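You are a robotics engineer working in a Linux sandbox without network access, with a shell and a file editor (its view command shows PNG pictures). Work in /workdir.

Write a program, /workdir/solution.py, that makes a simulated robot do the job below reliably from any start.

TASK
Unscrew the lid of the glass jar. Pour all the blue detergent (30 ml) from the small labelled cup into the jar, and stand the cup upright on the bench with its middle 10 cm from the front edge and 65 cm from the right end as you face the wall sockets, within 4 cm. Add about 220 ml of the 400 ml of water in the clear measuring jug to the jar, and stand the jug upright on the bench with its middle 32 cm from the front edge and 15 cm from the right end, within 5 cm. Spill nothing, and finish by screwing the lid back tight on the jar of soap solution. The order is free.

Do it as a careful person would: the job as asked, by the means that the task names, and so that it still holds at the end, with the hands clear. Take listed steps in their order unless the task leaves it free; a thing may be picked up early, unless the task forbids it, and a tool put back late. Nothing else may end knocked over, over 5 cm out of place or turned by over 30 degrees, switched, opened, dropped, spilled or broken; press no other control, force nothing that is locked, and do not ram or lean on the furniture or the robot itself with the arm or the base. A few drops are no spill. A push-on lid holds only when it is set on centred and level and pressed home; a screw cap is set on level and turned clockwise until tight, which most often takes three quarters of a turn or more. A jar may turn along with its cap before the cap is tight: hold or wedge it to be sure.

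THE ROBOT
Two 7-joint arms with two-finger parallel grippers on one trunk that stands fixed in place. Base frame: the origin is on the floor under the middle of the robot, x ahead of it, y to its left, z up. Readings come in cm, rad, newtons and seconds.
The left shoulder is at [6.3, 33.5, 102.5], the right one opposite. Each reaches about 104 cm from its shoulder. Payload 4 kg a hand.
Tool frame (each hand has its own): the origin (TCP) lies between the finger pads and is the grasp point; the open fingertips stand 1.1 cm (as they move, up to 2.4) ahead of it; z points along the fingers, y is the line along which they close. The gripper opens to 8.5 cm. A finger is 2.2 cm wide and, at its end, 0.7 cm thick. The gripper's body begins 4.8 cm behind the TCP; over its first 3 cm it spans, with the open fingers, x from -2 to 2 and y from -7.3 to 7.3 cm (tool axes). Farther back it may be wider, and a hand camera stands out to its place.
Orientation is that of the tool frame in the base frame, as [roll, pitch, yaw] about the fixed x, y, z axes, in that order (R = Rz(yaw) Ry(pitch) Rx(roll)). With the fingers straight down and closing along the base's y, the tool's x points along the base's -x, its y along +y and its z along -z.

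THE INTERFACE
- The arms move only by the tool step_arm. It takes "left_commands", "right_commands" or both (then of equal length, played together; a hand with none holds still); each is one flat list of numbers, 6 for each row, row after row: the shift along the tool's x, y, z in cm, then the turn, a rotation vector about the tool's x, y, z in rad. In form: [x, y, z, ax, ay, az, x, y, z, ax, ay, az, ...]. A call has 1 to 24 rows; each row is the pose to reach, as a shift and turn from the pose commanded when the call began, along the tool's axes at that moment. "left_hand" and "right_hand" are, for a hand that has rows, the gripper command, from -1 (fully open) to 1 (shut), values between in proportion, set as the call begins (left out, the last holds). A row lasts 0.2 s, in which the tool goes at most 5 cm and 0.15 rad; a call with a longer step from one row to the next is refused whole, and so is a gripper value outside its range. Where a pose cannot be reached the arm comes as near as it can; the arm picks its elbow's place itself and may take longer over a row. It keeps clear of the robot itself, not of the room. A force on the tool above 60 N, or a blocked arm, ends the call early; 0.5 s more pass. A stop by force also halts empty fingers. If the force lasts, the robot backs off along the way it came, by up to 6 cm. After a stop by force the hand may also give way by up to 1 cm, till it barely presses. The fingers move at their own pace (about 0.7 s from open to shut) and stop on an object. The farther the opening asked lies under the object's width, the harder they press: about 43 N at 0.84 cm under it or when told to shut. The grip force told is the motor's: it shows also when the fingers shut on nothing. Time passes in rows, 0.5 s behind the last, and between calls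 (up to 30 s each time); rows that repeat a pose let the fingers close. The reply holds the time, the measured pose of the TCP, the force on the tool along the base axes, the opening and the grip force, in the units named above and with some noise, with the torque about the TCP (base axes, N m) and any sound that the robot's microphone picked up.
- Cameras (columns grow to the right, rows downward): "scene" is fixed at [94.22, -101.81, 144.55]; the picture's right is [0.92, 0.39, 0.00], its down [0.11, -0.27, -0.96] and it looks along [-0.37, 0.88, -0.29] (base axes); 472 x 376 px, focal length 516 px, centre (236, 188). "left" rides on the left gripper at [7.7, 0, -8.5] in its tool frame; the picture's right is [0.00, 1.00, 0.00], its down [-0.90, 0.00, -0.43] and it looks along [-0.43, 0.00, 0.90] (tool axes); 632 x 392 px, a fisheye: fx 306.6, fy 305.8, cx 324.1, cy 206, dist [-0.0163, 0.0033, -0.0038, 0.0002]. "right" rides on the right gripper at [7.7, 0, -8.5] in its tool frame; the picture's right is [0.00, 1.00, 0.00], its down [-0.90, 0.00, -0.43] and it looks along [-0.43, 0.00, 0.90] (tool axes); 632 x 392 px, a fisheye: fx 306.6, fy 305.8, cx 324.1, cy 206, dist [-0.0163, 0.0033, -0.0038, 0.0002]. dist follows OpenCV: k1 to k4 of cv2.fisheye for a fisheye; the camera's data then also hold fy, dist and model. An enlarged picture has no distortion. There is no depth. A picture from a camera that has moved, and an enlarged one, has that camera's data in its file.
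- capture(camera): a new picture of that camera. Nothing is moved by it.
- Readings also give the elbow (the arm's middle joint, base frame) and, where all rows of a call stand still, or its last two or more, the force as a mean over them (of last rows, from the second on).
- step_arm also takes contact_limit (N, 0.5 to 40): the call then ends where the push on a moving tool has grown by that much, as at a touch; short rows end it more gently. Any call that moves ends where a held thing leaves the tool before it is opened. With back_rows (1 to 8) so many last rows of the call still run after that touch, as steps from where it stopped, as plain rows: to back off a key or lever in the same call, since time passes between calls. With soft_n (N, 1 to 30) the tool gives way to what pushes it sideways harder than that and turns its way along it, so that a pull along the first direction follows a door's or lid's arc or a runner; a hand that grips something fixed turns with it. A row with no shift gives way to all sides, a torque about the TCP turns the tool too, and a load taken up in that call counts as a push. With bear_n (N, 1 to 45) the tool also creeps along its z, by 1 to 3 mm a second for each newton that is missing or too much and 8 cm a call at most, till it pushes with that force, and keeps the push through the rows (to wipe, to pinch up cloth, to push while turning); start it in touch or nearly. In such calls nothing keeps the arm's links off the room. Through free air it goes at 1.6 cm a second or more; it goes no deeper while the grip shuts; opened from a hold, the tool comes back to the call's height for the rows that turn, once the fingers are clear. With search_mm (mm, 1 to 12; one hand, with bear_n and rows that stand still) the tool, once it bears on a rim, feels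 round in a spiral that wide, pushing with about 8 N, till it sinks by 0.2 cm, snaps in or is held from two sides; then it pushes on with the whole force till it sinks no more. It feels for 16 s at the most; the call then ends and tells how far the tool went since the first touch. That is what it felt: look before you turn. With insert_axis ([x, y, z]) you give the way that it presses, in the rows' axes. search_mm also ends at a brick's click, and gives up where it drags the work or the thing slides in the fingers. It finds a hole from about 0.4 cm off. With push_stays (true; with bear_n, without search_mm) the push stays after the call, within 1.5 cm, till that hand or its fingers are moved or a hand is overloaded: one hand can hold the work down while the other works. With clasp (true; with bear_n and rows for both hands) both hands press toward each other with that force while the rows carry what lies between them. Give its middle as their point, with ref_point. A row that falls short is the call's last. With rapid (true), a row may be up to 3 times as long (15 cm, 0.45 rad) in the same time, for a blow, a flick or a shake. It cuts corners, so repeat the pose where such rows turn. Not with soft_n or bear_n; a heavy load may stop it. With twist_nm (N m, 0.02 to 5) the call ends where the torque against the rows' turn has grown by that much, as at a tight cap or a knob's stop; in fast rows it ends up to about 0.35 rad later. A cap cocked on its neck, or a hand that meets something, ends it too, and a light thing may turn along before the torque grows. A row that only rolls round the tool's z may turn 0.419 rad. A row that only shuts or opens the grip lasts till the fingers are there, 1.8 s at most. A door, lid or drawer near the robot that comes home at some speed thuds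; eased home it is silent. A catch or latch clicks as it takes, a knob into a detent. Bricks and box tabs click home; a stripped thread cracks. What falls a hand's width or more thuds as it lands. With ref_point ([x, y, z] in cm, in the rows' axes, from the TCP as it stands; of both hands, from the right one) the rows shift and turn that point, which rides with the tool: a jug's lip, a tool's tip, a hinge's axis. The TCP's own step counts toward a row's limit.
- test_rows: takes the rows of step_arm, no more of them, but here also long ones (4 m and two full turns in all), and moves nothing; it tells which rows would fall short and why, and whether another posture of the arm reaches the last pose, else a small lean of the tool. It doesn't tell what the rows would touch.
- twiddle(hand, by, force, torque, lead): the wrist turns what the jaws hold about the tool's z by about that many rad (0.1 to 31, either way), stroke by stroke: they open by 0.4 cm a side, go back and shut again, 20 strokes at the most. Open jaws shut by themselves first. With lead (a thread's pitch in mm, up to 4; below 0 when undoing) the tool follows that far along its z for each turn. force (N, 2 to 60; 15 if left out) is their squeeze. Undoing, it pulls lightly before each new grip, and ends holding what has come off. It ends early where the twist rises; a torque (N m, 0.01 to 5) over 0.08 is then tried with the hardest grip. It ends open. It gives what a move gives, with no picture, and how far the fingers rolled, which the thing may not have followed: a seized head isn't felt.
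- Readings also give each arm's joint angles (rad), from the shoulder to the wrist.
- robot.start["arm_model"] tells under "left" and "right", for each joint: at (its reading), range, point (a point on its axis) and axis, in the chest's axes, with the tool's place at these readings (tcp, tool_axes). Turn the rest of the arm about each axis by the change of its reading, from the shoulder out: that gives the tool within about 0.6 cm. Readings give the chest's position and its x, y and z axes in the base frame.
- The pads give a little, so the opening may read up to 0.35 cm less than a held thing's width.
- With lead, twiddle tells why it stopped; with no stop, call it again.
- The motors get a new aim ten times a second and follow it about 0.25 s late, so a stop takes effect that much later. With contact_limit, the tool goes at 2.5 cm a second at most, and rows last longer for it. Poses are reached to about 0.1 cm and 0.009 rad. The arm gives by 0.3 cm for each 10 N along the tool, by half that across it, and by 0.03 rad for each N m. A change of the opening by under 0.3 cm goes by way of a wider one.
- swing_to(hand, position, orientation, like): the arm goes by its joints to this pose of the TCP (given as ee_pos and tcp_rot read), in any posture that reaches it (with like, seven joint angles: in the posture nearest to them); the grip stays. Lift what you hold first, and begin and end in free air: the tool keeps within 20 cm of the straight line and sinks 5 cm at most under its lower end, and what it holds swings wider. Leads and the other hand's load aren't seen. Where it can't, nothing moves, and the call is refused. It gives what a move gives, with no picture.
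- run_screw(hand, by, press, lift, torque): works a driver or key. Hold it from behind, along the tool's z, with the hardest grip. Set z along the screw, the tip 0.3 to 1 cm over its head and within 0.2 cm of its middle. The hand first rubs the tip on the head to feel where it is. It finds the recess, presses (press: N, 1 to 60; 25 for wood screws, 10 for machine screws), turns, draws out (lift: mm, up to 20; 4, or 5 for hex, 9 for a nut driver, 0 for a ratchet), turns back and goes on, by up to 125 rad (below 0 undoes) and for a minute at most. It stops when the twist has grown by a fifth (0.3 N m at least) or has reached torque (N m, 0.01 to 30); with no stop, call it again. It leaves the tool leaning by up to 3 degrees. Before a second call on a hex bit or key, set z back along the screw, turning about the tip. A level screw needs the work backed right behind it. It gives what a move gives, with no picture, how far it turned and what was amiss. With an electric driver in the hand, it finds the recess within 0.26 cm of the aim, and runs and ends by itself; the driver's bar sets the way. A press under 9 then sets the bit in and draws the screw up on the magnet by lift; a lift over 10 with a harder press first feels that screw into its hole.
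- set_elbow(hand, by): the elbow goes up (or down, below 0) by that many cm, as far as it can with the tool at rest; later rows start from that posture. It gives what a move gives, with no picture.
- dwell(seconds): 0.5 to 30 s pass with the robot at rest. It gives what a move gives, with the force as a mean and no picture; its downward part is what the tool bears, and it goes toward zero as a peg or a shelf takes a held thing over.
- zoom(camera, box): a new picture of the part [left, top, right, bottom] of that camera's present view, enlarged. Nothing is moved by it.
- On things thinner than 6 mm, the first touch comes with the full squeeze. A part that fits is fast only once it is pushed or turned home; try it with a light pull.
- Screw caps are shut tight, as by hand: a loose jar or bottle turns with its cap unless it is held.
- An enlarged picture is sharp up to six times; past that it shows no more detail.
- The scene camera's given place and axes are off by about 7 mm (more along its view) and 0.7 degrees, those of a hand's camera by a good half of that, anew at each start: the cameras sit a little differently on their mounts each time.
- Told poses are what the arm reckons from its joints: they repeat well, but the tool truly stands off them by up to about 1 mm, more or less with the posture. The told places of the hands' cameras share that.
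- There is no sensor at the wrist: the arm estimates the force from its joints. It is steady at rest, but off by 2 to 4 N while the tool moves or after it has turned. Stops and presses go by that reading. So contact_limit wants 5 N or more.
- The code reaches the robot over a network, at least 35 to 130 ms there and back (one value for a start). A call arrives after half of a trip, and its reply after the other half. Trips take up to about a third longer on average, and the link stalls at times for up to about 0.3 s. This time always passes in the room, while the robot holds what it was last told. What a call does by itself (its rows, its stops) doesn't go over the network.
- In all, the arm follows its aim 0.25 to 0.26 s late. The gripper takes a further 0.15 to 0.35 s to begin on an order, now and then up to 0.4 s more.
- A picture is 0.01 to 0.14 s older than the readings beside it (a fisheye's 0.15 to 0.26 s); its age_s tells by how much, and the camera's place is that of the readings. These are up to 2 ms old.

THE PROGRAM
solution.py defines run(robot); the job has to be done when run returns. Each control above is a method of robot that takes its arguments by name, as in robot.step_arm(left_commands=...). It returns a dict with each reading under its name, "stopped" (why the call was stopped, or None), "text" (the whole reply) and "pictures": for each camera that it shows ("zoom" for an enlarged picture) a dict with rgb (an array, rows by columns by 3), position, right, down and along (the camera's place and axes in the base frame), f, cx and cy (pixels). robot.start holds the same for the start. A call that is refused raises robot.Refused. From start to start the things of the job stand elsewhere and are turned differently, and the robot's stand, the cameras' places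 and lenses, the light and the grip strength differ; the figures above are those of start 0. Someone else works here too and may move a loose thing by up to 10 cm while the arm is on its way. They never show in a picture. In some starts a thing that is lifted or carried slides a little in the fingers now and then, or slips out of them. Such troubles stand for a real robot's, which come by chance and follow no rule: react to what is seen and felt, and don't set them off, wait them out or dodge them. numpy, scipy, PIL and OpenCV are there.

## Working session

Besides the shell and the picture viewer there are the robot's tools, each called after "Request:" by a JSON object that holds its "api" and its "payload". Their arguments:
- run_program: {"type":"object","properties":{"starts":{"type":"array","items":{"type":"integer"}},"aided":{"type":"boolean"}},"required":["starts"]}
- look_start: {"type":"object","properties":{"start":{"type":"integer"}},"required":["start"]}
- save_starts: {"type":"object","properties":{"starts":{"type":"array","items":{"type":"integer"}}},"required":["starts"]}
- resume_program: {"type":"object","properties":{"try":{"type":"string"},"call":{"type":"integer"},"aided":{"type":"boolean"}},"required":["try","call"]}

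Start 0 reads:
clock: 0.0
left_ee_pos: [32.66, 18.74, 119.46]
left_tcp_rot: [-3.141, 0.0, -3.141]
left_contact_force: [0.0, 0.0, 0.0]
left_ft_torque: [0.0, 0.0, 0.0]
left_grip_width: 8.51
left_gripper_force: 0.0
left_joint angles: [0.571, -0.017, 0.082, 1.401, 0.002, 1.759, 2.653]
left_elbow: [5.7, 33.8, 144.51]
right_ee_pos: [34.53, -14.82, 119.46]
right_tcp_rot: [-3.14, -0.002, -3.14]
right_contact_force: [0.0, 0.0, 0.0]
right_ft_torque: [0.0, 0.0, 0.0]
right_grip_width: 8.51
right_gripper_force: 0.1
right_joint angles: [0.557, 0.073, -0.007, 1.307, 0.0, 1.765, 2.578]
right_elbow: [8.9, -31.79, 144.39]
chest position: [-0.0, -0.0, 102.47]
chest axes: [[1.0, -0.0002, 0.0], [0.0002, 1.0, 0.0], [0.0, 0.0, 1.0]]
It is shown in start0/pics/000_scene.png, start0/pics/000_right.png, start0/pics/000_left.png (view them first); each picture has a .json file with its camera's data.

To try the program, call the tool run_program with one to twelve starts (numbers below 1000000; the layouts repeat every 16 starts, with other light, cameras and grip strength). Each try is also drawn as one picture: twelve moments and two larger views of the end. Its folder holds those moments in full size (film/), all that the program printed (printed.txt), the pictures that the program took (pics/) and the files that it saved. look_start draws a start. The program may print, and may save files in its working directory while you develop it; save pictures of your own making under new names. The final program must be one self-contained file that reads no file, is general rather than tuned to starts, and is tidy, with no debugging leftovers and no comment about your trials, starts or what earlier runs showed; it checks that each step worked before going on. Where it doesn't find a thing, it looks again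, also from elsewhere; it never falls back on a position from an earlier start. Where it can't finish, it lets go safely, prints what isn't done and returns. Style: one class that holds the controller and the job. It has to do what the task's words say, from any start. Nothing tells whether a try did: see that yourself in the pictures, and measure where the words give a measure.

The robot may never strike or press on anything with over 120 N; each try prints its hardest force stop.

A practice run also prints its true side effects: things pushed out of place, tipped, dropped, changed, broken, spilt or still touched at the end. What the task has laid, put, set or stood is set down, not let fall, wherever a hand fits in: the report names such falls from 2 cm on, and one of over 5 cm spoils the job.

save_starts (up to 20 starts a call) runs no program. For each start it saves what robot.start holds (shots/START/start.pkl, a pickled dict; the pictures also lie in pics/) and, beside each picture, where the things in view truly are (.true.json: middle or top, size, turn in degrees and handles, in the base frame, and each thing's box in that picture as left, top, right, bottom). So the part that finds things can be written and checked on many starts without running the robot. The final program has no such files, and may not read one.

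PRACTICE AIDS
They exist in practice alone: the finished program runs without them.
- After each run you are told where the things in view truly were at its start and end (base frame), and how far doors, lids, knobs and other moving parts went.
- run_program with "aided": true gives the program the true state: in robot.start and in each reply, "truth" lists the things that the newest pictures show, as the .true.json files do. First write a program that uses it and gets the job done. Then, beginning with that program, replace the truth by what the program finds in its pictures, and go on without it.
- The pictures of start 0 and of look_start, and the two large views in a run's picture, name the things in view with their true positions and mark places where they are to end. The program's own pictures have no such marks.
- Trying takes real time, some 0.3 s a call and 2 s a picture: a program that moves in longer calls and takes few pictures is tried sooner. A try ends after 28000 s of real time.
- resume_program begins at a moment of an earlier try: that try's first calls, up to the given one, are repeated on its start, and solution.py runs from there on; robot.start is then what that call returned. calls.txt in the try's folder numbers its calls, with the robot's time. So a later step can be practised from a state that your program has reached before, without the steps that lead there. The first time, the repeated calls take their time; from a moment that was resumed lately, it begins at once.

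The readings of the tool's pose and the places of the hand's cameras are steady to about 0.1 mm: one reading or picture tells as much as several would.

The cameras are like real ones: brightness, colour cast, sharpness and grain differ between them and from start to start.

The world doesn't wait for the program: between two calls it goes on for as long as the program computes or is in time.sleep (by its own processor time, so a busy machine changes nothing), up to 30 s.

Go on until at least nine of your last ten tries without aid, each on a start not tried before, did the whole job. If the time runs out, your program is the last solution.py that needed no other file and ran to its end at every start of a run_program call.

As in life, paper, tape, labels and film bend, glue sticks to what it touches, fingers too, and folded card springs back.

```bash
cd /workdir; ls -laR . | head -50; for f in start0/pics/*.json; do echo $f; cat $f; echo; done; nproc; free -g; python3 -c "import cv2, scipy, numpy, sys; print(cv2.__version__, scipy.__version__, numpy.__version__, sys.version)"; pip list 2>/dev/null
```

```text
.:
total 16
drwxr-xr-x  4 agent agent 4096 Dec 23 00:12 .
drwxr-xr-x 22 root  root  4096 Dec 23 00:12 ..
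drwxr-xr-x  2 agent agent 4096 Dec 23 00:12 pics
drwxr-xr-x  3 agent agent 4096 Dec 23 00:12 start0

./pics:
total 8
drwxr-xr-x 2 agent agent 4096 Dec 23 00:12 .
drwxr-xr-x 4 agent agent 4096 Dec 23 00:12 ..

./start0:
total 12
drwxr-xr-x 3 agent agent 4096 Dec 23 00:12 .
drwxr-xr-x 4 agent agent 4096 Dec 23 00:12 ..
drwxr-xr-x 2 agent agent 4096 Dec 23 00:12 pics

./start0/pics:
total 924
drwxr-xr-x 2 agent agent   4096 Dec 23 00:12 .
drwxr-xr-x 3 agent agent   4096 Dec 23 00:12 ..
-rw-r--r-- 1 agent agent    272 Jan  1  1970 000_left.json
-rw-r--r-- 1 agent agent 341619 Jan  1  1970 000_left.png
-rw-r--r-- 1 agent agent    273 Jan  1  1970 000_right.json
-rw-r--r-- 1 agent agent 318099 Jan  1  1970 000_right.png
-rw-r--r-- 1 agent agent    196 Jan  1  1970 000_scene.json
-rw-r--r-- 1 agent agent 260718 Jan  1  1970 000_scene.png
start0/pics/000_left.json
{"position": [25.07, 18.74, 127.93], "right": [-0.0002, 1.0, -0.0003], "down": [0.9029, 0.0003, 0.4299], "along": [0.4299, -0.0002, -0.9029], "f": 306.6, "cx": 324.1, "cy": 206.0, "fy": 305.8, "dist": [-0.0163, 0.0033, -0.0038, 0.0002], "model": "fisheye", "age_s": 0.221}
start0/pics/000_right.json
{"position": [27.02, -14.71, 127.85], "right": [-0.0008, 1.0, -0.0012], "down": [0.9037, 0.0013, 0.4283], "along": [0.4283, -0.0008, -0.9037], "f": 306.6, "cx": 324.1, "cy": 206.0, "fy": 305.8, "dist": [-0.0163, 0.0033, -0.0038, 0.0002], "model": "fisheye", "age_s": 0.192}
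start0/pics/000_scene.json
{"position": [94.22, -101.81, 144.55], "right": [0.9203, 0.3913, 0.0], "down": [0.114, -0.2681, -0.9566], "along": [-0.3744, 0.8803, -0.2913], "f": 516.5, "cx": 236.0, "cy": 188.0, "age_s": 0.018}
2
               total        used        free      shared  buff/cache   available
Mem:               3           0           3           0           0           3
Swap:              0           0           0
4.12.0 1.16.1 2.3.5 3.13.15 (main, Aug  5 2026, 12:25:43) [GCC 15.3.0]
```

View /workdir/start0/pics/000_scene.png

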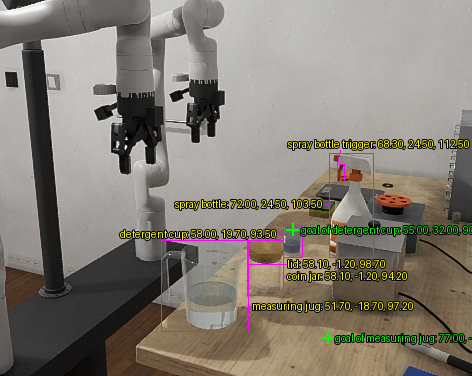

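View /workdir/start0/pics/000_right.png

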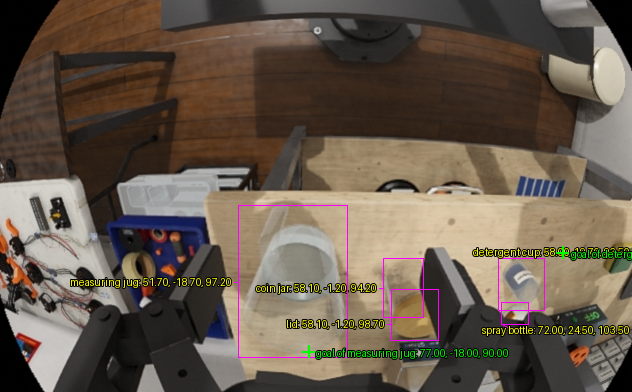

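View /workdir/start0/pics/000_left.png

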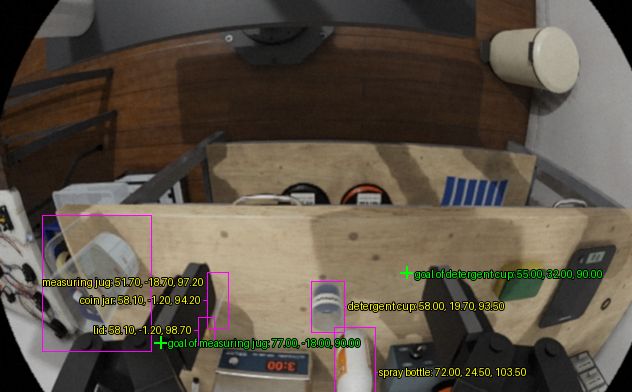

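Request:
{"api": "save_starts", "payload": {"starts": [0,1,2,3,4,5,6,7,8,9,10,11,12,13,14,15,16,17,18,19]}}

```text
shots/0: start.pkl, pics/000_scene.true.json, pics/000_right.true.json, pics/000_left.true.json
shots/1: start.pkl, pics/000_scene.true.json, pics/000_right.true.json, pics/000_left.true.json
shots/2: start.pkl, pics/000_scene.true.json, pics/000_right.true.json, pics/000_left.true.json
shots/3: start.pkl, pics/000_scene.true.json, pics/000_right.true.json, pics/000_left.true.json
shots/4: start.pkl, pics/000_scene.true.json, pics/000_right.true.json, pics/000_left.true.json
shots/5: start.pkl, pics/000_scene.true.json, pics/000_right.true.json, pics/000_left.true.json
shots/6: start.pkl, pics/000_scene.true.json, pics/000_right.true.json, pics/000_left.true.json
shots/7: start.pkl, pics/000_scene.true.json, pics/000_right.true.json, pics/000_left.true.json
shots/8: start.pkl, pics/000_scene.true.json, pics/000_right.true.json, pics/000_left.true.json
shots/9: start.pkl, pics/000_scene.true.json, pics/000_right.true.json, pics/000_left.true.json
shots/10: start.pkl, pics/000_scene.true.json, pics/000_right.true.json, pics/000_left.true.json
shots/11: start.pkl, pics/000_scene.true.json, pics/000_right.true.json, pics/000_left.true.json
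shots/12: start.pkl, pics/000_scene.true.json, pics/000_right.true.json, pics/000_left.true.json
shots/13: start.pkl, pics/000_scene.true.json, pics/000_right.true.json, pics/000_left.true.json
shots/14: start.pkl, pics/000_scene.true.json, pics/000_right.true.json, pics/000_left.true.json
shots/15: start.pkl, pics/000_scene.true.json, pics/000_right.true.json, pics/000_left.true.json
shots/16: start.pkl, pics/000_scene.true.json, pics/000_right.true.json, pics/000_left.true.json
shots/17: start.pkl, pics/000_scene.true.json, pics/000_right.true.json, pics/000_left.true.json
shots/18: start.pkl, pics/000_scene.true.json, pics/000_right.true.json, pics/000_left.true.json
shots/19: start.pkl, pics/000_scene.true.json, pics/000_right.true.json, pics/000_left.true.json
```

```bash
cd /workdir; ls -R shots/0; cat shots/0/pics/*.true.json; python3 -c "
import pickle
s=pickle.load(open('shots/0/start.pkl','rb'))
for k,v in s.items():
    if k=='pictures':
        for c,p in v.items():
            print(c,{a:(b if a!='rgb' else b.shape) for a,b in p.items()})
    else: print(k,':',v)
"
```

```text
shots/0:
pics
start.pkl

shots/0/pics:
000_left.json
000_left.png
000_left.true.json
000_right.json
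000_right.png
000_right.true.json
000_scene.json
000_scene.png
000_scene.true.json
{"time_s": 0.0, "things": [{"name": "coin jar", "centre": [58.1, -1.2, 94.2], "size": [8.0, 8.0, 8.4], "yaw": -48.0, "tilt": 0, "foot_top_z": [90.0, 98.4], "box": [207, 272, 228, 328]}, {"name": "detergent cup", "centre": [58.0, 19.7, 93.5], "size": [4.8, 4.7, 7.0], "yaw": -85.0, "tilt": 0, "foot_top_z": [90.0, 97.0], "box": [311, 281, 344, 332]}, {"name": "measuring jug", "centre": [51.7, -18.7, 97.2], "size": [17.3, 12.0, 14.5], "yaw": -166.0, "tilt": 0, "foot_top_z": [90.0, 104.5], "handles": [[43.9, -20.6, 98.0]], "box": [42, 215, 151, 351]}, {"name": "lid", "centre": [58.1, -1.2, 98.7], "size": [8.0, 8.0, 2.5], "yaw": -48.0, "tilt": 0, "foot_top_z": [97.4, 100.0], "box": [198, 317, 214, 345]}, {"name": "spray bottle trigger", "centre": [68.3, 24.5, 112.5], "handles": [[67.7, 24.5, 112.0]], "moves": "turns", "axis": [0.0, -1.0, 0.0], "pivot": [68.8, 24.5, 114.8], "now": -0.0, "shut_open": [0.0, 20.0]}, {"name": "spray bottle", "centre": [72.0, 24.5, 103.5], "size": [11.1, 5.8, 27.0], "yaw": 0.0, "tilt": 0, "foot_top_z": [90.0, 117.0], "box": [334, 327, 375, 417]}]}{"time_s": 0.0, "things": [{"name": "coin jar", "centre": [58.1, -1.2, 94.2], "size": [8.0, 8.0, 8.4], "yaw": -48.0, "tilt": 0, "foot_top_z": [90.0, 98.4], "box": [383, 258, 423, 317]}, {"name": "detergent cup", "centre": [58.0, 19.7, 93.5], "size": [4.8, 4.7, 7.0], "yaw": -85.0, "tilt": 0, "foot_top_z": [90.0, 97.0], "box": [498, 258, 544, 310]}, {"name": "measuring jug", "centre": [51.7, -18.7, 97.2], "size": [17.3, 12.0, 14.5], "yaw": -166.0, "tilt": 0, "foot_top_z": [90.0, 104.5], "handles": [[43.9, -20.6, 98.0]], "box": [238, 205, 347, 357]}, {"name": "lid", "centre": [58.1, -1.2, 98.7], "size": [8.0, 8.0, 2.5], "yaw": -48.0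, "tilt": 0, "foot_top_z": [97.4, 100.0], "box": [391, 289, 438, 340]}, {"name": "spray bottle trigger", "centre": [68.3, 24.5, 112.5], "handles": [[67.7, 24.5, 112.0]], "moves": "turns", "axis": [0.0, -1.0, 0.0], "pivot": [68.8, 24.5, 114.8], "now": -0.0, "shut_open": [0.0, 20.0]}, {"name": "spray bottle", "centre": [72.0, 24.5, 103.5], "size": [11.1, 5.8, 27.0], "yaw": 0.0, "tilt": 0, "foot_top_z": [90.0, 117.0], "box": [501, 302, 528, 324]}]}{"time_s": 0.0, "things": [{"name": "coin jar", "centre": [58.1, -1.2, 94.2], "size": [8.0, 8.0, 8.4], "yaw": -48.0, "tilt": 0, "foot_top_z": [90.0, 98.4], "box": [247, 253, 283, 295]}, {"name": "detergent cup", "centre": [58.0, 19.7, 93.5], "size": [4.8, 4.7, 7.0], "yaw": -85.0, "tilt": 0, "foot_top_z": [90.0, 97.0], "box": [283, 225, 302, 257]}, {"name": "measuring jug", "centre": [51.7, -18.7, 97.2], "size": [17.3, 12.0, 14.5], "yaw": -166.0, "tilt": 0, "foot_top_z": [90.0, 104.5], "handles": [[43.9, -20.6, 98.0]], "box": [161, 240, 248, 331]}, {"name": "lid", "centre": [58.1, -1.2, 98.7], "size": [8.0, 8.0, 2.5], "yaw": -48.0, "tilt": 0, "foot_top_z": [97.4, 100.0], "box": [247, 240, 283, 264]}, {"name": "spray bottle trigger", "centre": [68.3, 24.5, 112.5], "handles": [[67.7, 24.5, 112.0]], "moves": "turns", "axis": [0.0, -1.0, 0.0], "pivot": [68.8, 24.5, 114.8], "now": -0.0, "shut_open": [0.0, 20.0], "box": [337, 164, 344, 181]}, {"name": "spray bottle", "centre": [72.0, 24.5, 103.5], "size": [11.1, 5.8, 27.0], "yaw": 0.0, "tilt": 0, "foot_top_z": [90.0, 117.0], "box": [329, 153, 373, 257]}]}stopped : None
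text : clock: 0.0
left_ee_pos: [32.66, 18.74, 119.46]
left_tcp_rot: [-3.141, 0.0, -3.141]
left_contact_force: [0.0, 0.0, 0.0]
left_ft_torque: [0.0, 0.0, 0.0]
left_grip_width: 8.51
left_gripper_force: 0.0
left_joint angles: [0.571, -0.017, 0.082, 1.401, 0.002, 1.759, 2.653]
left_elbow: [5.7, 33.8, 144.51]
right_ee_pos: [34.53, -14.82, 119.46]
right_tcp_rot: [-3.14, -0.002, -3.14]
right_contact_force: [0.0, 0.0, 0.0]
right_ft_torque: [0.0, 0.0, 0.0]
right_grip_width: 8.51
right_gripper_force: 0.1
right_joint angles: [0.557, 0.073, -0.007, 1.307, 0.0, 1.765, 2.578]
right_elbow: [8.9, -31.79, 144.39]
chest position: [-0.0, -0.0, 102.47]
chest axes: [[1.0, -0.0002, 0.0], [0.0002, 1.0, 0.0], [0.0, 0.0, 1.0]]
clock : 0.0
left_ee_pos : [32.66, 18.74, 119.46]
left_tcp_rot : [-3.141, 0.0, -3.141]
left_contact_force : [0.0, 0.0, 0.0]
left_ft_torque : [0.0, 0.0, 0.0]
left_grip_width : 8.51
left_gripper_force : 0.0
left_joint angles : [0.571, -0.017, 0.082, 1.401, 0.002, 1.759, 2.653]
left_elbow : [5.7, 33.8, 144.51]
right_ee_pos : [34.53, -14.82, 119.46]
right_tcp_rot : [-3.14, -0.002, -3.14]
right_contact_force : [0.0, 0.0, 0.0]
right_ft_torque : [0.0, 0.0, 0.0]
right_grip_width : 8.51
right_gripper_force : 0.1
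right_joint angles : [0.557, 0.073, -0.007, 1.307, 0.0, 1.765, 2.578]
right_elbow : [8.9, -31.79, 144.39]
chest position : [-0.0, -0.0, 102.47]
chest axes : [[1.0, -0.0002, 0.0], [0.0002, 1.0, 0.0], [0.0, 0.0, 1.0]]
scene {'position': array([  94.22, -101.81,  144.55]), 'right': array([0.9203, 0.3913, 0.    ]), 'down': array([ 0.114 , -0.2681, -0.9566]), 'along': array([-0.3744,  0.8803, -0.2913]), 'f': 516.5, 'cx': 236.0, 'cy': 188.0, 'age_s': 0.018, 'rgb': (376, 472, 3)}
right {'position': array([ 27.02, -14.71, 127.85]), 'right': array([-8.0e-04,  1.0e+00, -1.2e-03]), 'down': array([0.9037, 0.0013, 0.4283]), 'along': array([ 4.283e-01, -8.000e-04, -9.037e-01]), 'f': 306.6, 'cx': 324.1, 'cy': 206.0, 'fy': 305.8, 'dist': array([-0.0163,  0.0033, -0.0038,  0.0002]), 'model': 'fisheye', 'age_s': 0.192, 'rgb': (392, 632, 3)}
left {'position': array([ 25.07,  18.74, 127.93]), 'right': array([-2.e-04,  1.e+00, -3.e-04]), 'down': array([9.029e-01, 3.000e-04, 4.299e-01]), 'along': array([ 4.299e-01, -2.000e-04, -9.029e-01]), 'f': 306.6, 'cx': 324.1, 'cy': 206.0, 'fy': 305.8, 'dist': array([-0.0163,  0.0033, -0.0038,  0.0002]), 'model': 'fisheye', 'age_s': 0.221, 'rgb': (392, 632, 3)}
arm_model : {'left': {'at': [0.5702, -0.01833, 0.08168, 1.4008, 0.00175, 1.75859, 2.65273], 'range': [[-3.05433, 3.05433], [-2.19911, 2.19911], [-3.05433, 3.05433], [0.03491, 2.53073], [-3.05433, 3.05433], [-2.04204, 2.04204], [-3.05433, 3.05433]], 'point': [[6.0, 33.0, -12.84], [6.29, 33.45, 0.0], [6.31, 34.2, 21.03], [5.69, 33.84, 42.07], [23.47, 23.67, 45.97], [32.65, 18.78, 47.95], [32.65, 18.76, 31.21]], 'axis': [[0.0, 0.0, -1.0], [0.5399, 0.8418, 0.0], [-0.0154, 0.0099, 0.9998], [0.4693, 0.883, -0.0015], [0.8676, -0.4608, 0.1871], [0.4691, 0.8832, 0.0001], [0.0005, -0.0001, -1.0]], 'slides':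 [False, False, False, False, False, False, False], 'tcp': [32.66, 18.76, 17.0], 'tool_axes': [[-1.0, -0.0006, -0.0005], [-0.0006, 1.0, -0.0001], [0.0005, -0.0001, -1.0]]}, 'right': {'at': [0.55763, 0.07261, -0.00663, 1.30725, 0.00087, 1.764, 2.57872], 'range': [[-3.05433, 3.05433], [-2.19911, 2.19911], [-3.05433, 3.05433], [0.03491, 2.53073], [-3.05433, 3.05433], [-2.04204, 2.04204], [-3.05433, 3.05433]], 'point': [[6.0, -33.0, -12.84], [6.28, -33.46, 0.0], [7.92, -33.19, 20.98], [8.87, -31.85, 41.97], [25.82, -20.36, 45.92], [34.6, -14.79, 47.93], [34.56, -14.8, 31.19]], 'axis': [[0.0, 0.0, 1.0], [-0.5291, 0.8485, 0.0], [-0.0615, -0.0383, -0.9974], [-0.5348, 0.845, 0.0005], [-0.8297, -0.525, -0.1899], [-0.5346, 0.8451, -0.0004], [0.0016, 0.0014, 1.0]], 'slides': [False, False, False, False, False, False, False], 'tcp': [34.54, -14.82, 16.98], 'tool_axes': [[-1.0, -0.0012, 0.0016], [-0.0012, 1.0, -0.0014], [-0.0016, -0.0014, -1.0]]}}
```

```bash
cd /workdir; mkdir -p dev; cat > dev/summ.py <<'E'
import json,pickle,glob,sys
import numpy as np
from PIL import Image
for s in range(20):
    T={}
    for c in ['scene','left','right']:
        for t in json.load(open(f'shots/{s}/pics/000_{c}.true.json'))['things']: T[t['name']]=t
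    st=pickle.load(open(f'shots/{s}/start.pkl','rb'))
    print(s, st['left_ee_pos'],st['right_ee_pos'],st['chest position'],st['pictures']['scene']['position'],st['pictures']['scene']['f'])
    for n,t in T.items():
        if 'trigger' in n: continue
        print('   ',n,t['centre'],t.get('size'),t.get('yaw'),t.get('foot_top_z'),t.get('handles'))
for c in ['scene','left','right']:
    ims=[pickle.load(open(f'shots/{s}/start.pkl','rb'))['pictures'][c]['rgb'] for s in range(20)]
    print([i.shape for i in ims])
    h=max(i.shape[0] for i in ims);w=max(i.shape[1] for i in ims)
    n=4 if c=='scene' else 3
    for k,(a,b) in enumerate([(0,9),(9,18)] if n==3 else [(0,16)]):
        M=np.zeros((h*n,w*n,3),np.uint8)
        for j,i in enumerate(ims[a:b]): M[j//n*h:j//n*h+i.shape[0],j%n*w:j%n*w+i.shape[1]]=i
        Image.fromarray(M).save(f'dev/all_{c}{k}.png')
E
python3 dev/summ.py
```

```text
0 [32.66, 18.74, 119.46] [34.53, -14.82, 119.46] [-0.0, -0.0, 102.47] [  94.22 -101.81  144.55] 516.5
    coin jar [58.1, -1.2, 94.2] [8.0, 8.0, 8.4] -48.0 [90.0, 98.4] None
    detergent cup [58.0, 19.7, 93.5] [4.8, 4.7, 7.0] -85.0 [90.0, 97.0] None
    measuring jug [51.7, -18.7, 97.2] [17.3, 12.0, 14.5] -166.0 [90.0, 104.5] [[43.9, -20.6, 98.0]]
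    lid [58.1, -1.2, 98.7] [8.0, 8.0, 2.5] -48.0 [97.4, 100.0] None
    spray bottle [72.0, 24.5, 103.5] [11.1, 5.8, 27.0] 0.0 [90.0, 117.0] None
1 [36.29, 9.8, 119.52] [37.24, -27.09, 119.48] [-0.01, -0.0, 102.49] [ 75.85 -89.64 134.84] 516.5
    coin jar [61.2, -15.4, 94.2] [8.0, 8.0, 8.4] 0.0 [90.0, 98.4] None
    detergent cup [61.9, 8.1, 93.5] [4.8, 4.7, 7.0] -169.0 [90.0, 97.0] None
    measuring jug [62.5, -35.5, 97.2] [17.3, 12.0, 14.5] 170.0 [90.0, 104.5] [[54.5, -34.1, 98.0]]
    lid [61.2, -15.4, 98.7] [8.0, 8.0, 2.5] 0.0 [97.4, 100.0] None
2 [36.14, 10.38, 119.48] [34.97, -13.93, 119.5] [0.02, -0.0, 102.48] [ 92.59  65.11 140.45] 440.3
    coin jar [66.8, -5.6, 94.2] [8.0, 8.0, 8.4] -146.0 [90.0, 98.4] None
    detergent cup [66.3, 12.9, 93.5] [4.8, 4.7, 7.0] 176.0 [90.0, 97.0] None
    measuring jug [64.3, -24.6, 97.2] [17.3, 12.0, 14.5] -27.0 [90.0, 104.5] [[71.5, -28.2, 98.0]]
    lid [66.8, -5.6, 98.7] [8.0, 8.0, 2.5] -146.0 [97.4, 100.0] None
3 [35.09, 13.6, 119.49] [31.52, -20.48, 124.36] [0.0, -0.01, 102.48] [ 91.26 -74.38 140.58] 459.5
    coin jar [62.1, -7.0, 94.2] [8.0, 8.0, 8.4] -90.0 [90.0, 98.4] None
    detergent cup [61.8, 13.1, 93.5] [4.8, 4.7, 7.0] 47.0 [90.0, 97.0] None
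    measuring jug [58.4, -26.1, 97.2] [17.3, 12.0, 14.5] -75.0 [90.0, 104.5] [[60.4, -33.9, 98.0]]
    lid [62.1, -7.0, 98.7] [8.0, 8.0, 2.5] -90.0 [97.4, 100.0] None
4 [35.79, 11.67, 119.5] [36.82, -27.56, 119.49] [0.0, 0.01, 102.49] [ 80.22 -91.97 131.12] 516.5
    coin jar [64.1, -13.1, 94.2] [8.0, 8.0, 8.4] 64.0 [90.0, 98.4] None
    detergent cup [64.4, 10.1, 93.5] [4.8, 4.7, 7.0] 63.0 [90.0, 97.0] None
    measuring jug [62.7, -36.2, 97.2] [17.3, 12.0, 14.5] -27.0 [90.0, 104.5] [[69.9, -39.8, 98.0]]
    lid [64.1, -13.1, 98.7] [8.0, 8.0, 2.5] 64.0 [97.4, 100.0] None
5 [33.62, 16.94, 119.48] [34.13, -15.86, 119.5] [-0.01, 0.01, 102.47] [ 88.1   75.31 131.04] 442.8
    coin jar [65.2, -2.1, 94.2] [8.0, 8.0, 8.4] 11.0 [90.0, 98.4] None
    detergent cup [66.4, 23.7, 93.5] [4.8, 4.7, 7.0] -80.0 [90.0, 97.0] None
    measuring jug [67.1, -18.4, 97.2] [17.3, 12.0, 14.5] -98.0 [90.0, 104.5] [[66.0, -26.3, 98.0]]
    lid [65.2, -2.1, 98.7] [8.0, 8.0, 2.5] 11.0 [97.4, 100.0] None
6 [32.33, 19.29, 119.47] [34.56, -14.91, 119.52] [0.01, -0.0, 102.47] [ -7.15 -90.02 129.72] 516.5
    coin jar [62.1, 3.0, 94.2] [8.0, 8.0, 8.4] -90.0 [90.0, 98.4] None
    detergent cup [59.1, 19.5, 93.5] [4.8, 4.7, 7.0] 54.0 [90.0, 97.0] None
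    measuring jug [65.7, -14.0, 97.2] [17.3, 12.0, 14.5] -113.0 [90.0, 104.5] [[62.6, -21.3, 98.0]]
    lid [62.1, 3.0, 98.7] [8.0, 8.0, 2.5] -90.0 [97.4, 100.0] None
7 [33.92, 16.2, 119.47] [33.28, -17.52, 119.52] [0.01, -0.0, 102.47] [ 42.72  74.11 144.72] 468.2
    coin jar [69.4, -3.2, 94.2] [8.0, 8.0, 8.4] 100.0 [90.0, 98.4] None
    detergent cup [66.2, 18.9, 93.5] [4.8, 4.7, 7.0] -137.0 [90.0, 97.0] None
    measuring jug [64.8, -18.1, 97.2] [17.3, 12.0, 14.5] -88.0 [90.0, 104.5] [[65.1, -26.1, 98.0]]
    lid [69.4, -3.2, 98.7] [8.0, 8.0, 2.5] 100.0 [97.4, 100.0] None
8 [33.61, 16.78, 119.46] [35.42, -12.8, 119.52] [-0.0, -0.0, 102.47] [ 82.07 -71.87 144.29] 473.5
    coin jar [61.5, 0.0, 94.2] [8.0, 8.0, 8.4] -123.0 [90.0, 98.4] None
    detergent cup [59.5, 16.9, 93.5] [4.8, 4.7, 7.0] -99.0 [90.0, 97.0] None
    measuring jug [58.9, -20.1, 97.2] [17.3, 12.0, 14.5] 31.0 [90.0, 104.5] [[65.8, -15.9, 98.0]]
    lid [61.5, 0.0, 98.7] [8.0, 8.0, 2.5] -123.0 [97.4, 100.0] None
9 [36.01, 10.86, 122.99] [33.05, -17.98, 119.5] [0.0, 0.01, 102.48] [ 60.   -87.74 145.49] 502.5
    coin jar [61.7, -12.5, 94.2] [8.0, 8.0, 8.4] -63.0 [90.0, 98.4] None
    detergent cup [63.7, 9.0, 93.5] [4.8, 4.7, 7.0] -35.0 [90.0, 97.0] None
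    measuring jug [63.1, -36.2, 97.2] [17.3, 12.0, 14.5] -172.0 [90.0, 104.5] [[55.2, -37.3, 98.0]]
    lid [61.7, -12.5, 98.7] [8.0, 8.0, 2.5] -63.0 [97.4, 100.0] None
10 [33.41, 17.28, 119.52] [34.09, -15.88, 119.52] [0.01, -0.01, 102.47] [ 67.93 -78.51 142.36] 484.9
    coin jar [62.8, 6.0, 94.2] [8.0, 8.0, 8.4] -134.0 [90.0, 98.4] None
    detergent cup [61.0, 21.2, 93.5] [4.8, 4.7, 7.0] 141.0 [90.0, 97.0] None
    measuring jug [62.4, -27.4, 97.2] [17.3, 12.0, 14.5] 177.0 [90.0, 104.5] [[54.4, -27.0, 98.0]]
    lid [62.8, 6.0, 98.7] [8.0, 8.0, 2.5] -134.0 [97.4, 100.0] None
11 [35.6, 12.13, 119.53] [34.5, -14.94, 119.51] [-0.03, -0.0, 102.48] [ 85.59 -79.89 146.48] 481.4
    coin jar [58.0, -4.3, 94.2] [8.0, 8.0, 8.4] 158.0 [90.0, 98.4] None
    detergent cup [59.7, 12.9, 93.5] [4.8, 4.7, 7.0] 56.0 [90.0, 97.0] None
    measuring jug [55.4, -31.2, 97.2] [17.3, 12.0, 14.5] 127.0 [90.0, 104.5] [[50.6, -24.8, 98.0]]
    lid [58.0, -4.3, 98.7] [8.0, 8.0, 2.5] 158.0 [97.4, 100.0] None
    spray bottle [72.0, 14.5, 103.5] [11.1, 5.8, 27.0] 0.0 [90.0, 117.0] None
12 [35.2, 13.29, 119.5] [32.95, -18.13, 121.65] [-0.0, 0.0, 102.48] [ 75.55 -74.49 144.41] 484.0
    coin jar [58.8, -1.1, 94.2] [8.0, 8.0, 8.4] -169.0 [90.0, 98.4] None
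    detergent cup [56.0, 16.8, 93.5] [4.8, 4.7, 7.0] 93.0 [90.0, 97.0] None
    measuring jug [60.6, -22.9, 97.2] [17.3, 12.0, 14.5] -161.0 [90.0, 104.5] [[53.0, -25.5, 98.0]]
    lid [58.8, -1.1, 98.7] [8.0, 8.0, 2.5] -169.0 [97.4, 100.0] None
    spray bottle [72.0, 19.5, 103.5] [11.1, 5.8, 27.0] 0.0 [90.0, 117.0] None
13 [34.28, 15.36, 119.52] [34.39, -15.3, 122.11] [0.01, -0.0, 102.48] [ 84.6   74.72 135.47] 443.2
    coin jar [55.5, -4.0, 94.2] [8.0, 8.0, 8.4] 146.0 [90.0, 98.4] None
    detergent cup [58.3, 23.2, 93.5] [4.8, 4.7, 7.0] 79.0 [90.0, 97.0] None
    measuring jug [60.3, -22.3, 97.2] [17.3, 12.0, 14.5] -67.0 [90.0, 104.5] [[63.4, -29.7, 98.0]]
    lid [55.5, -4.0, 98.7] [8.0, 8.0, 2.5] 146.0 [97.4, 100.0] None
    spray bottle [72.0, 24.5, 103.5] [11.1, 5.8, 27.0] 0.0 [90.0, 117.0] None
14 [35.89, 11.17, 119.5] [32.97, -18.03, 119.46] [0.01, -0.0, 102.48] [ 97.98 -81.6  131.37] 516.5
    coin jar [57.1, -13.9, 94.2] [8.0, 8.0, 8.4] -99.0 [90.0, 98.4] None
    detergent cup [58.4, 9.0, 93.5] [4.8, 4.7, 7.0] 96.0 [90.0, 97.0] None
    measuring jug [56.3, -35.1, 97.2] [17.3, 12.0, 14.5] -79.0 [90.0, 104.5] [[57.8, -43.0, 98.0]]
    lid [57.1, -13.9, 98.7] [8.0, 8.0, 2.5] -99.0 [97.4, 100.0] None
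    spray bottle [72.0, 14.5, 103.5] [11.1, 5.8, 27.0] 0.0 [90.0, 117.0] None
15 [35.37, 12.75, 119.49] [34.35, -15.33, 119.5] [-0.0, 0.01, 102.47] [ 86.79  71.32 135.26] 442.3
    coin jar [67.0, -5.5, 94.2] [8.0, 8.0, 8.4] 50.0 [90.0, 98.4] None
    detergent cup [67.8, 18.0, 93.5] [4.8, 4.7, 7.0] 150.0 [90.0, 97.0] None
    measuring jug [63.9, -26.8, 97.2] [17.3, 12.0, 14.5] -173.0 [90.0, 104.5] [[56.0, -27.8, 98.0]]
    lid [67.0, -5.5, 98.7] [8.0, 8.0, 2.5] 50.0 [97.4, 100.0] None
16 [34.61, 14.73, 119.49] [34.77, -14.42, 119.52] [0.0, 0.01, 102.47] [ 82.98 -66.67 144.17] 486.2
    coin jar [58.1, -1.2, 94.2] [8.0, 8.0, 8.4] -48.0 [90.0, 98.4] None
    detergent cup [58.0, 19.7, 93.5] [4.8, 4.7, 7.0] -85.0 [90.0, 97.0] None
    measuring jug [51.7, -18.7, 97.2] [17.3, 12.0, 14.5] -166.0 [90.0, 104.5] [[43.9, -20.6, 98.0]]
    lid [58.1, -1.2, 98.7] [8.0, 8.0, 2.5] -48.0 [97.4, 100.0] None
    spray bottle [72.0, 24.5, 103.5] [11.1, 5.8, 27.0] 0.0 [90.0, 117.0] None
17 [36.46, 8.91, 121.6] [32.17, -19.46, 119.49] [0.0, -0.01, 102.48] [ 58.08 -88.04 142.73] 515.3
    coin jar [61.2, -15.4, 94.2] [8.0, 8.0, 8.4] 0.0 [90.0, 98.4] None
    detergent cup [61.9, 8.1, 93.5] [4.8, 4.7, 7.0] -169.0 [90.0, 97.0] None
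    measuring jug [62.5, -35.5, 97.2] [17.3, 12.0, 14.5] 170.0 [90.0, 104.5] [[54.5, -34.1, 98.0]]
    lid [61.2, -15.4, 98.7] [8.0, 8.0, 2.5] 0.0 [97.4, 100.0] None
18 [36.18, 10.04, 119.5] [34.83, -14.18, 119.49] [0.01, 0.01, 102.48] [107.13  97.01 145.7 ] 516.5
    coin jar [66.8, -5.6, 94.2] [8.0, 8.0, 8.4] -146.0 [90.0, 98.4] None
    detergent cup [66.3, 12.9, 93.5] [4.8, 4.7, 7.0] 176.0 [90.0, 97.0] None
    measuring jug [64.3, -24.6, 97.2] [17.3, 12.0, 14.5] -27.0 [90.0, 104.5] [[71.5, -28.2, 98.0]]
    lid [66.8, -5.6, 98.7] [8.0, 8.0, 2.5] -146.0 [97.4, 100.0] None
19 [35.12, 13.55, 119.53] [34.39, -15.27, 122.88] [-0.02, 0.02, 102.46] [ 95.5  -75.78 135.32] 483.0
    coin jar [62.1, -7.0, 94.2] [8.0, 8.0, 8.4] -90.0 [90.0, 98.4] None
    detergent cup [61.8, 13.1, 93.5] [4.8, 4.7, 7.0] 47.0 [90.0, 97.0] None
    measuring jug [58.4, -26.1, 97.2] [17.3, 12.0, 14.5] -75.0 [90.0, 104.5] [[60.4, -33.9, 98.0]]
    lid [62.1, -7.0, 98.7] [8.0, 8.0, 2.5] -90.0 [97.4, 100.0] None
[(376, 472, 3), (376, 472, 3), (376, 472, 3), (376, 472, 3), (376, 472, 3), (376, 472, 3), (376, 472, 3), (376, 472, 3), (376, 472, 3), (376, 472, 3), (376, 472, 3), (376, 472, 3), (376, 472, 3), (376, 472, 3), (376, 472, 3), (376, 472, 3), (376, 472, 3), (376, 472, 3), (376, 472, 3), (376, 472, 3)]
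[(392, 632, 3), (392, 632, 3), (392, 632, 3), (392, 632, 3), (392, 632, 3), (392, 632, 3), (392, 632, 3), (392, 632, 3), (392, 632, 3), (392, 632, 3), (392, 632, 3), (392, 632, 3), (392, 632, 3), (392, 632, 3), (392, 632, 3), (392, 632, 3), (392, 632, 3), (392, 632, 3), (392, 632, 3), (392, 632, 3)]
[(392, 632, 3), (392, 632, 3), (392, 632, 3), (392, 632, 3), (392, 632, 3), (392, 632, 3), (392, 632, 3), (392, 632, 3), (392, 632, 3), (392, 632, 3), (392, 632, 3), (392, 632, 3), (392, 632, 3), (392, 632, 3), (392, 632, 3), (392, 632, 3), (392, 632, 3), (392, 632, 3), (392, 632, 3), (392, 632, 3)]
```

View /workdir/dev/all_scene0.png

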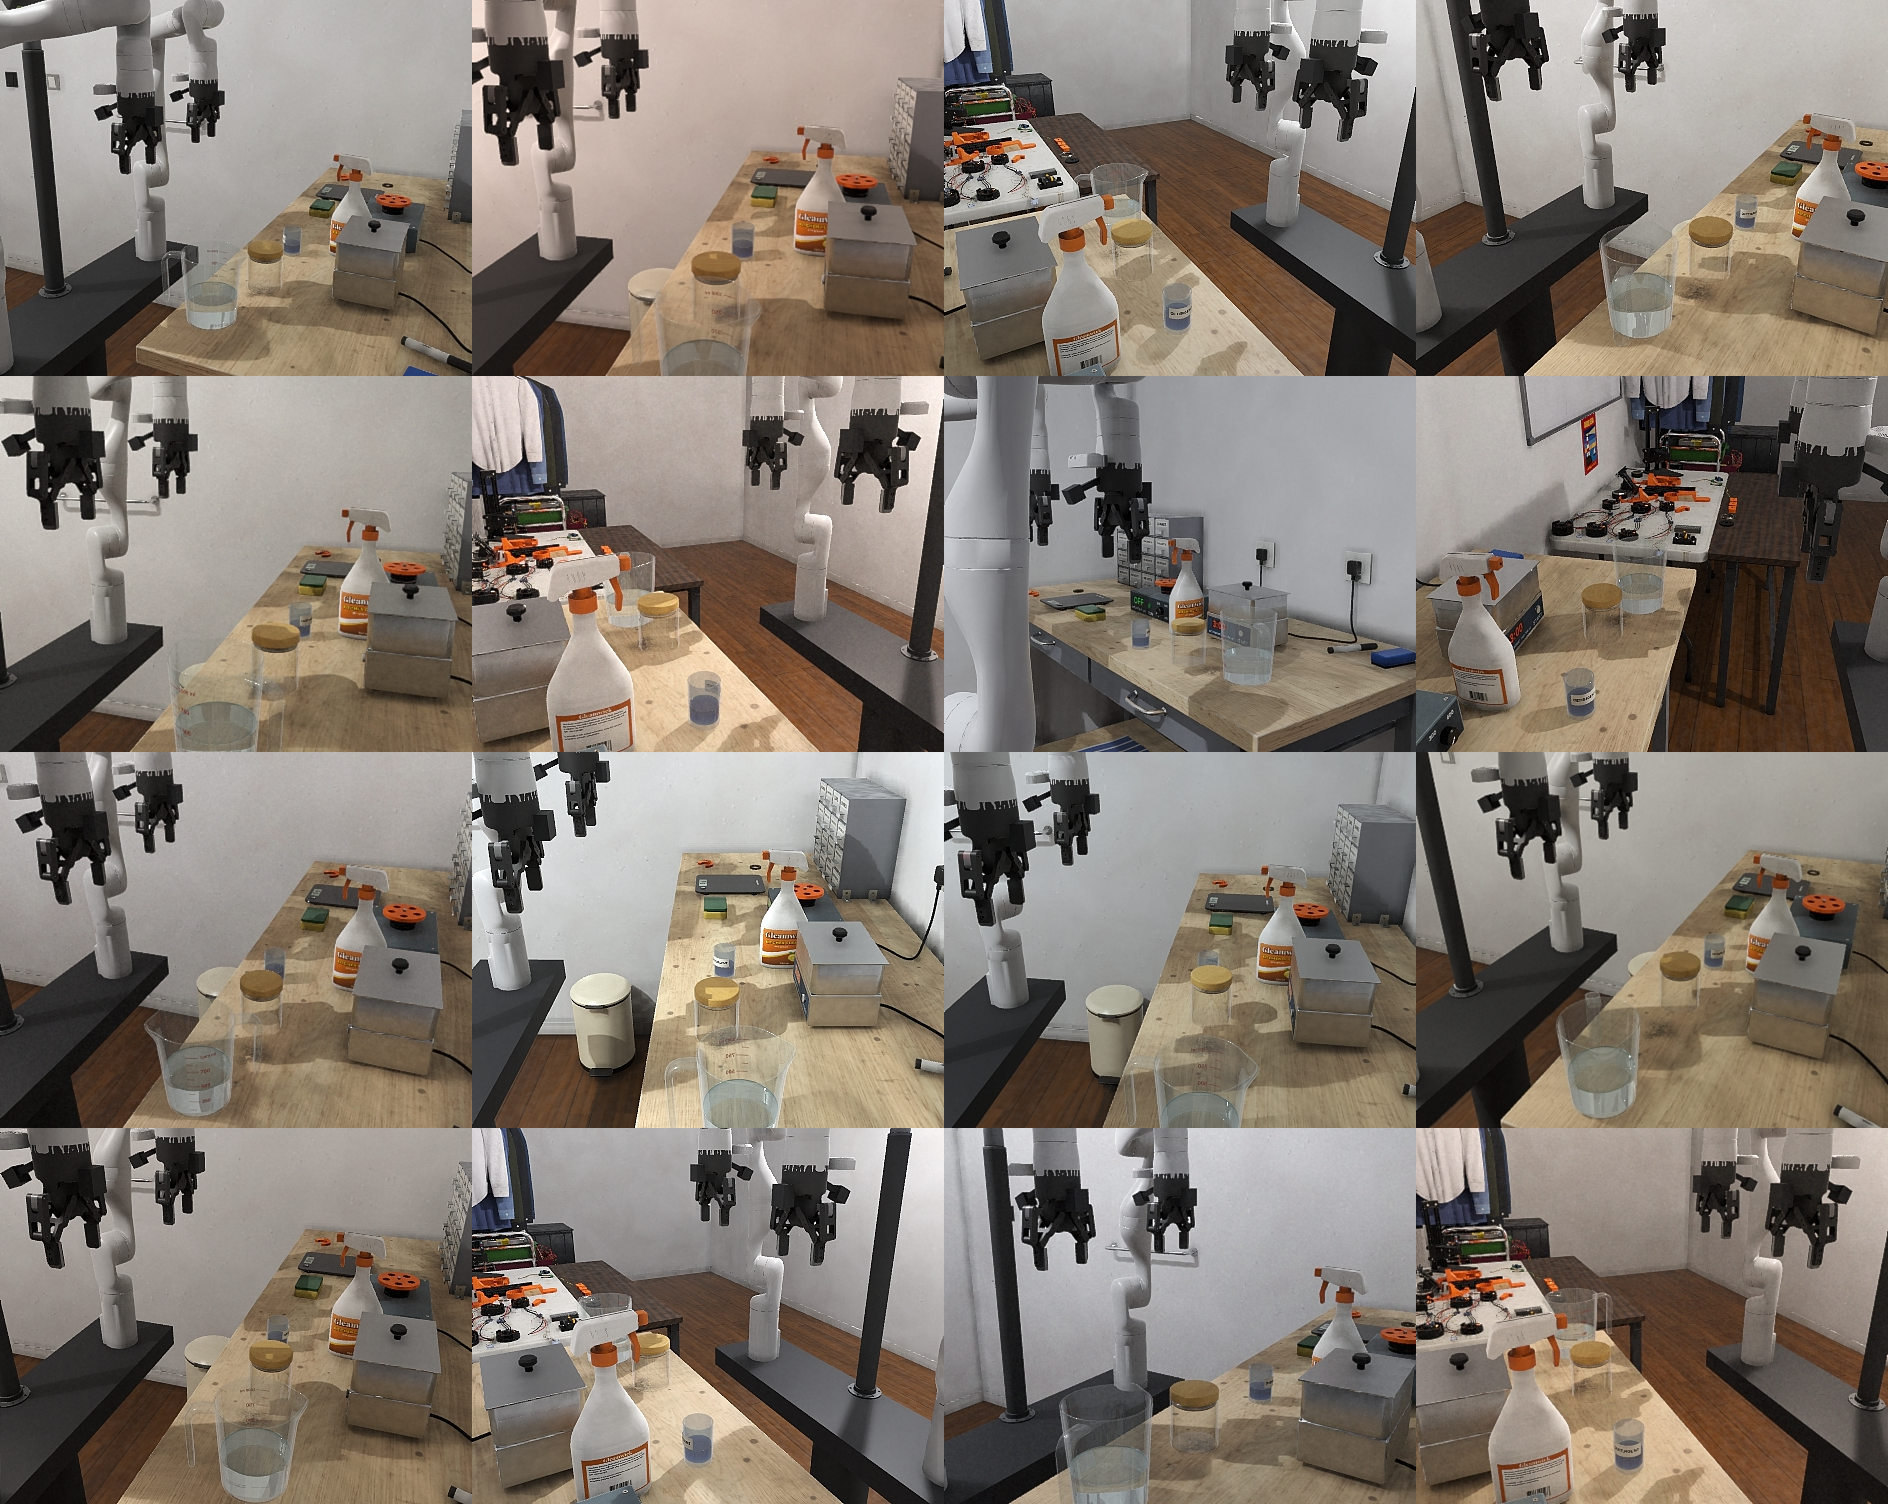

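View /workdir/dev/all_right0.png

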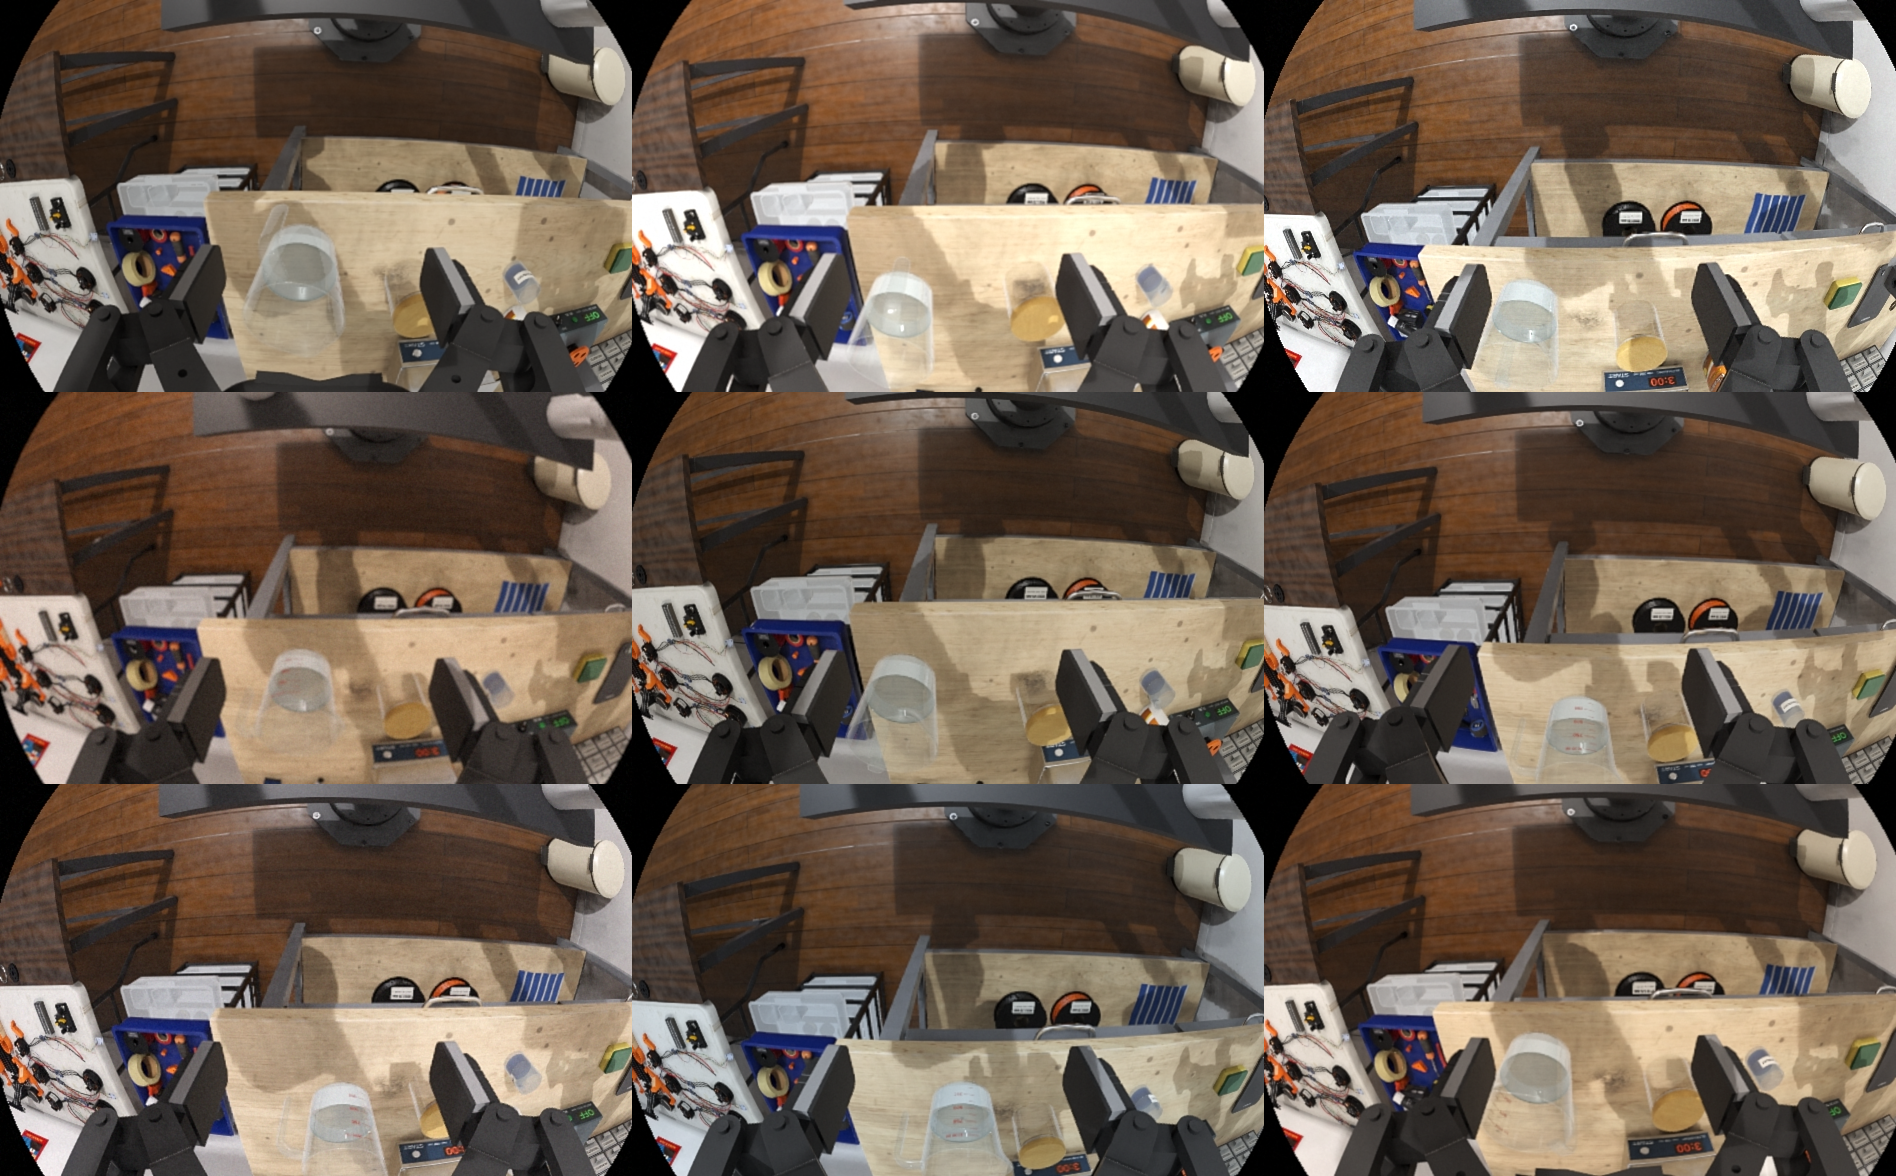

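Request:
{"api": "look_start", "payload": {"start": 4}}

```text
clock: 0.0
left_ee_pos: [35.79, 11.67, 119.5]
left_tcp_rot: [-3.141, 0.0, -3.14]
left_contact_force: [0.0, 0.0, 0.0]
left_ft_torque: [0.0, 0.0, 0.0]
left_grip_width: 8.51
left_gripper_force: 0.0
left_joint angles: [0.616, 0.14, -0.003, 1.23, 0.0, 1.772, 2.522]
left_elbow: [11.09, 30.1, 144.09]
right_ee_pos: [36.82, -27.56, 119.49]
right_tcp_rot: [-3.142, 0.0, 3.141]
right_contact_force: [0.0, 0.0, 0.0]
right_ft_torque: [0.0, 0.0, 0.0]
right_grip_width: 8.51
right_gripper_force: 0.0
right_joint angles: [-1.0, 0.374, -1.733, 1.346, 0.382, 1.84, 2.503]
right_elbow: [12.91, -46.1, 141.91]
chest position: [0.0, 0.01, 102.49]
chest axes: [[1.0, -0.0002, 0.0], [0.0002, 1.0, 0.0], [0.0, 0.0, 1.0]]
pictures: runs/002_start4/pics/000_scene.png, runs/002_start4/pics/000_right.png, runs/002_start4/pics/000_left.png
```

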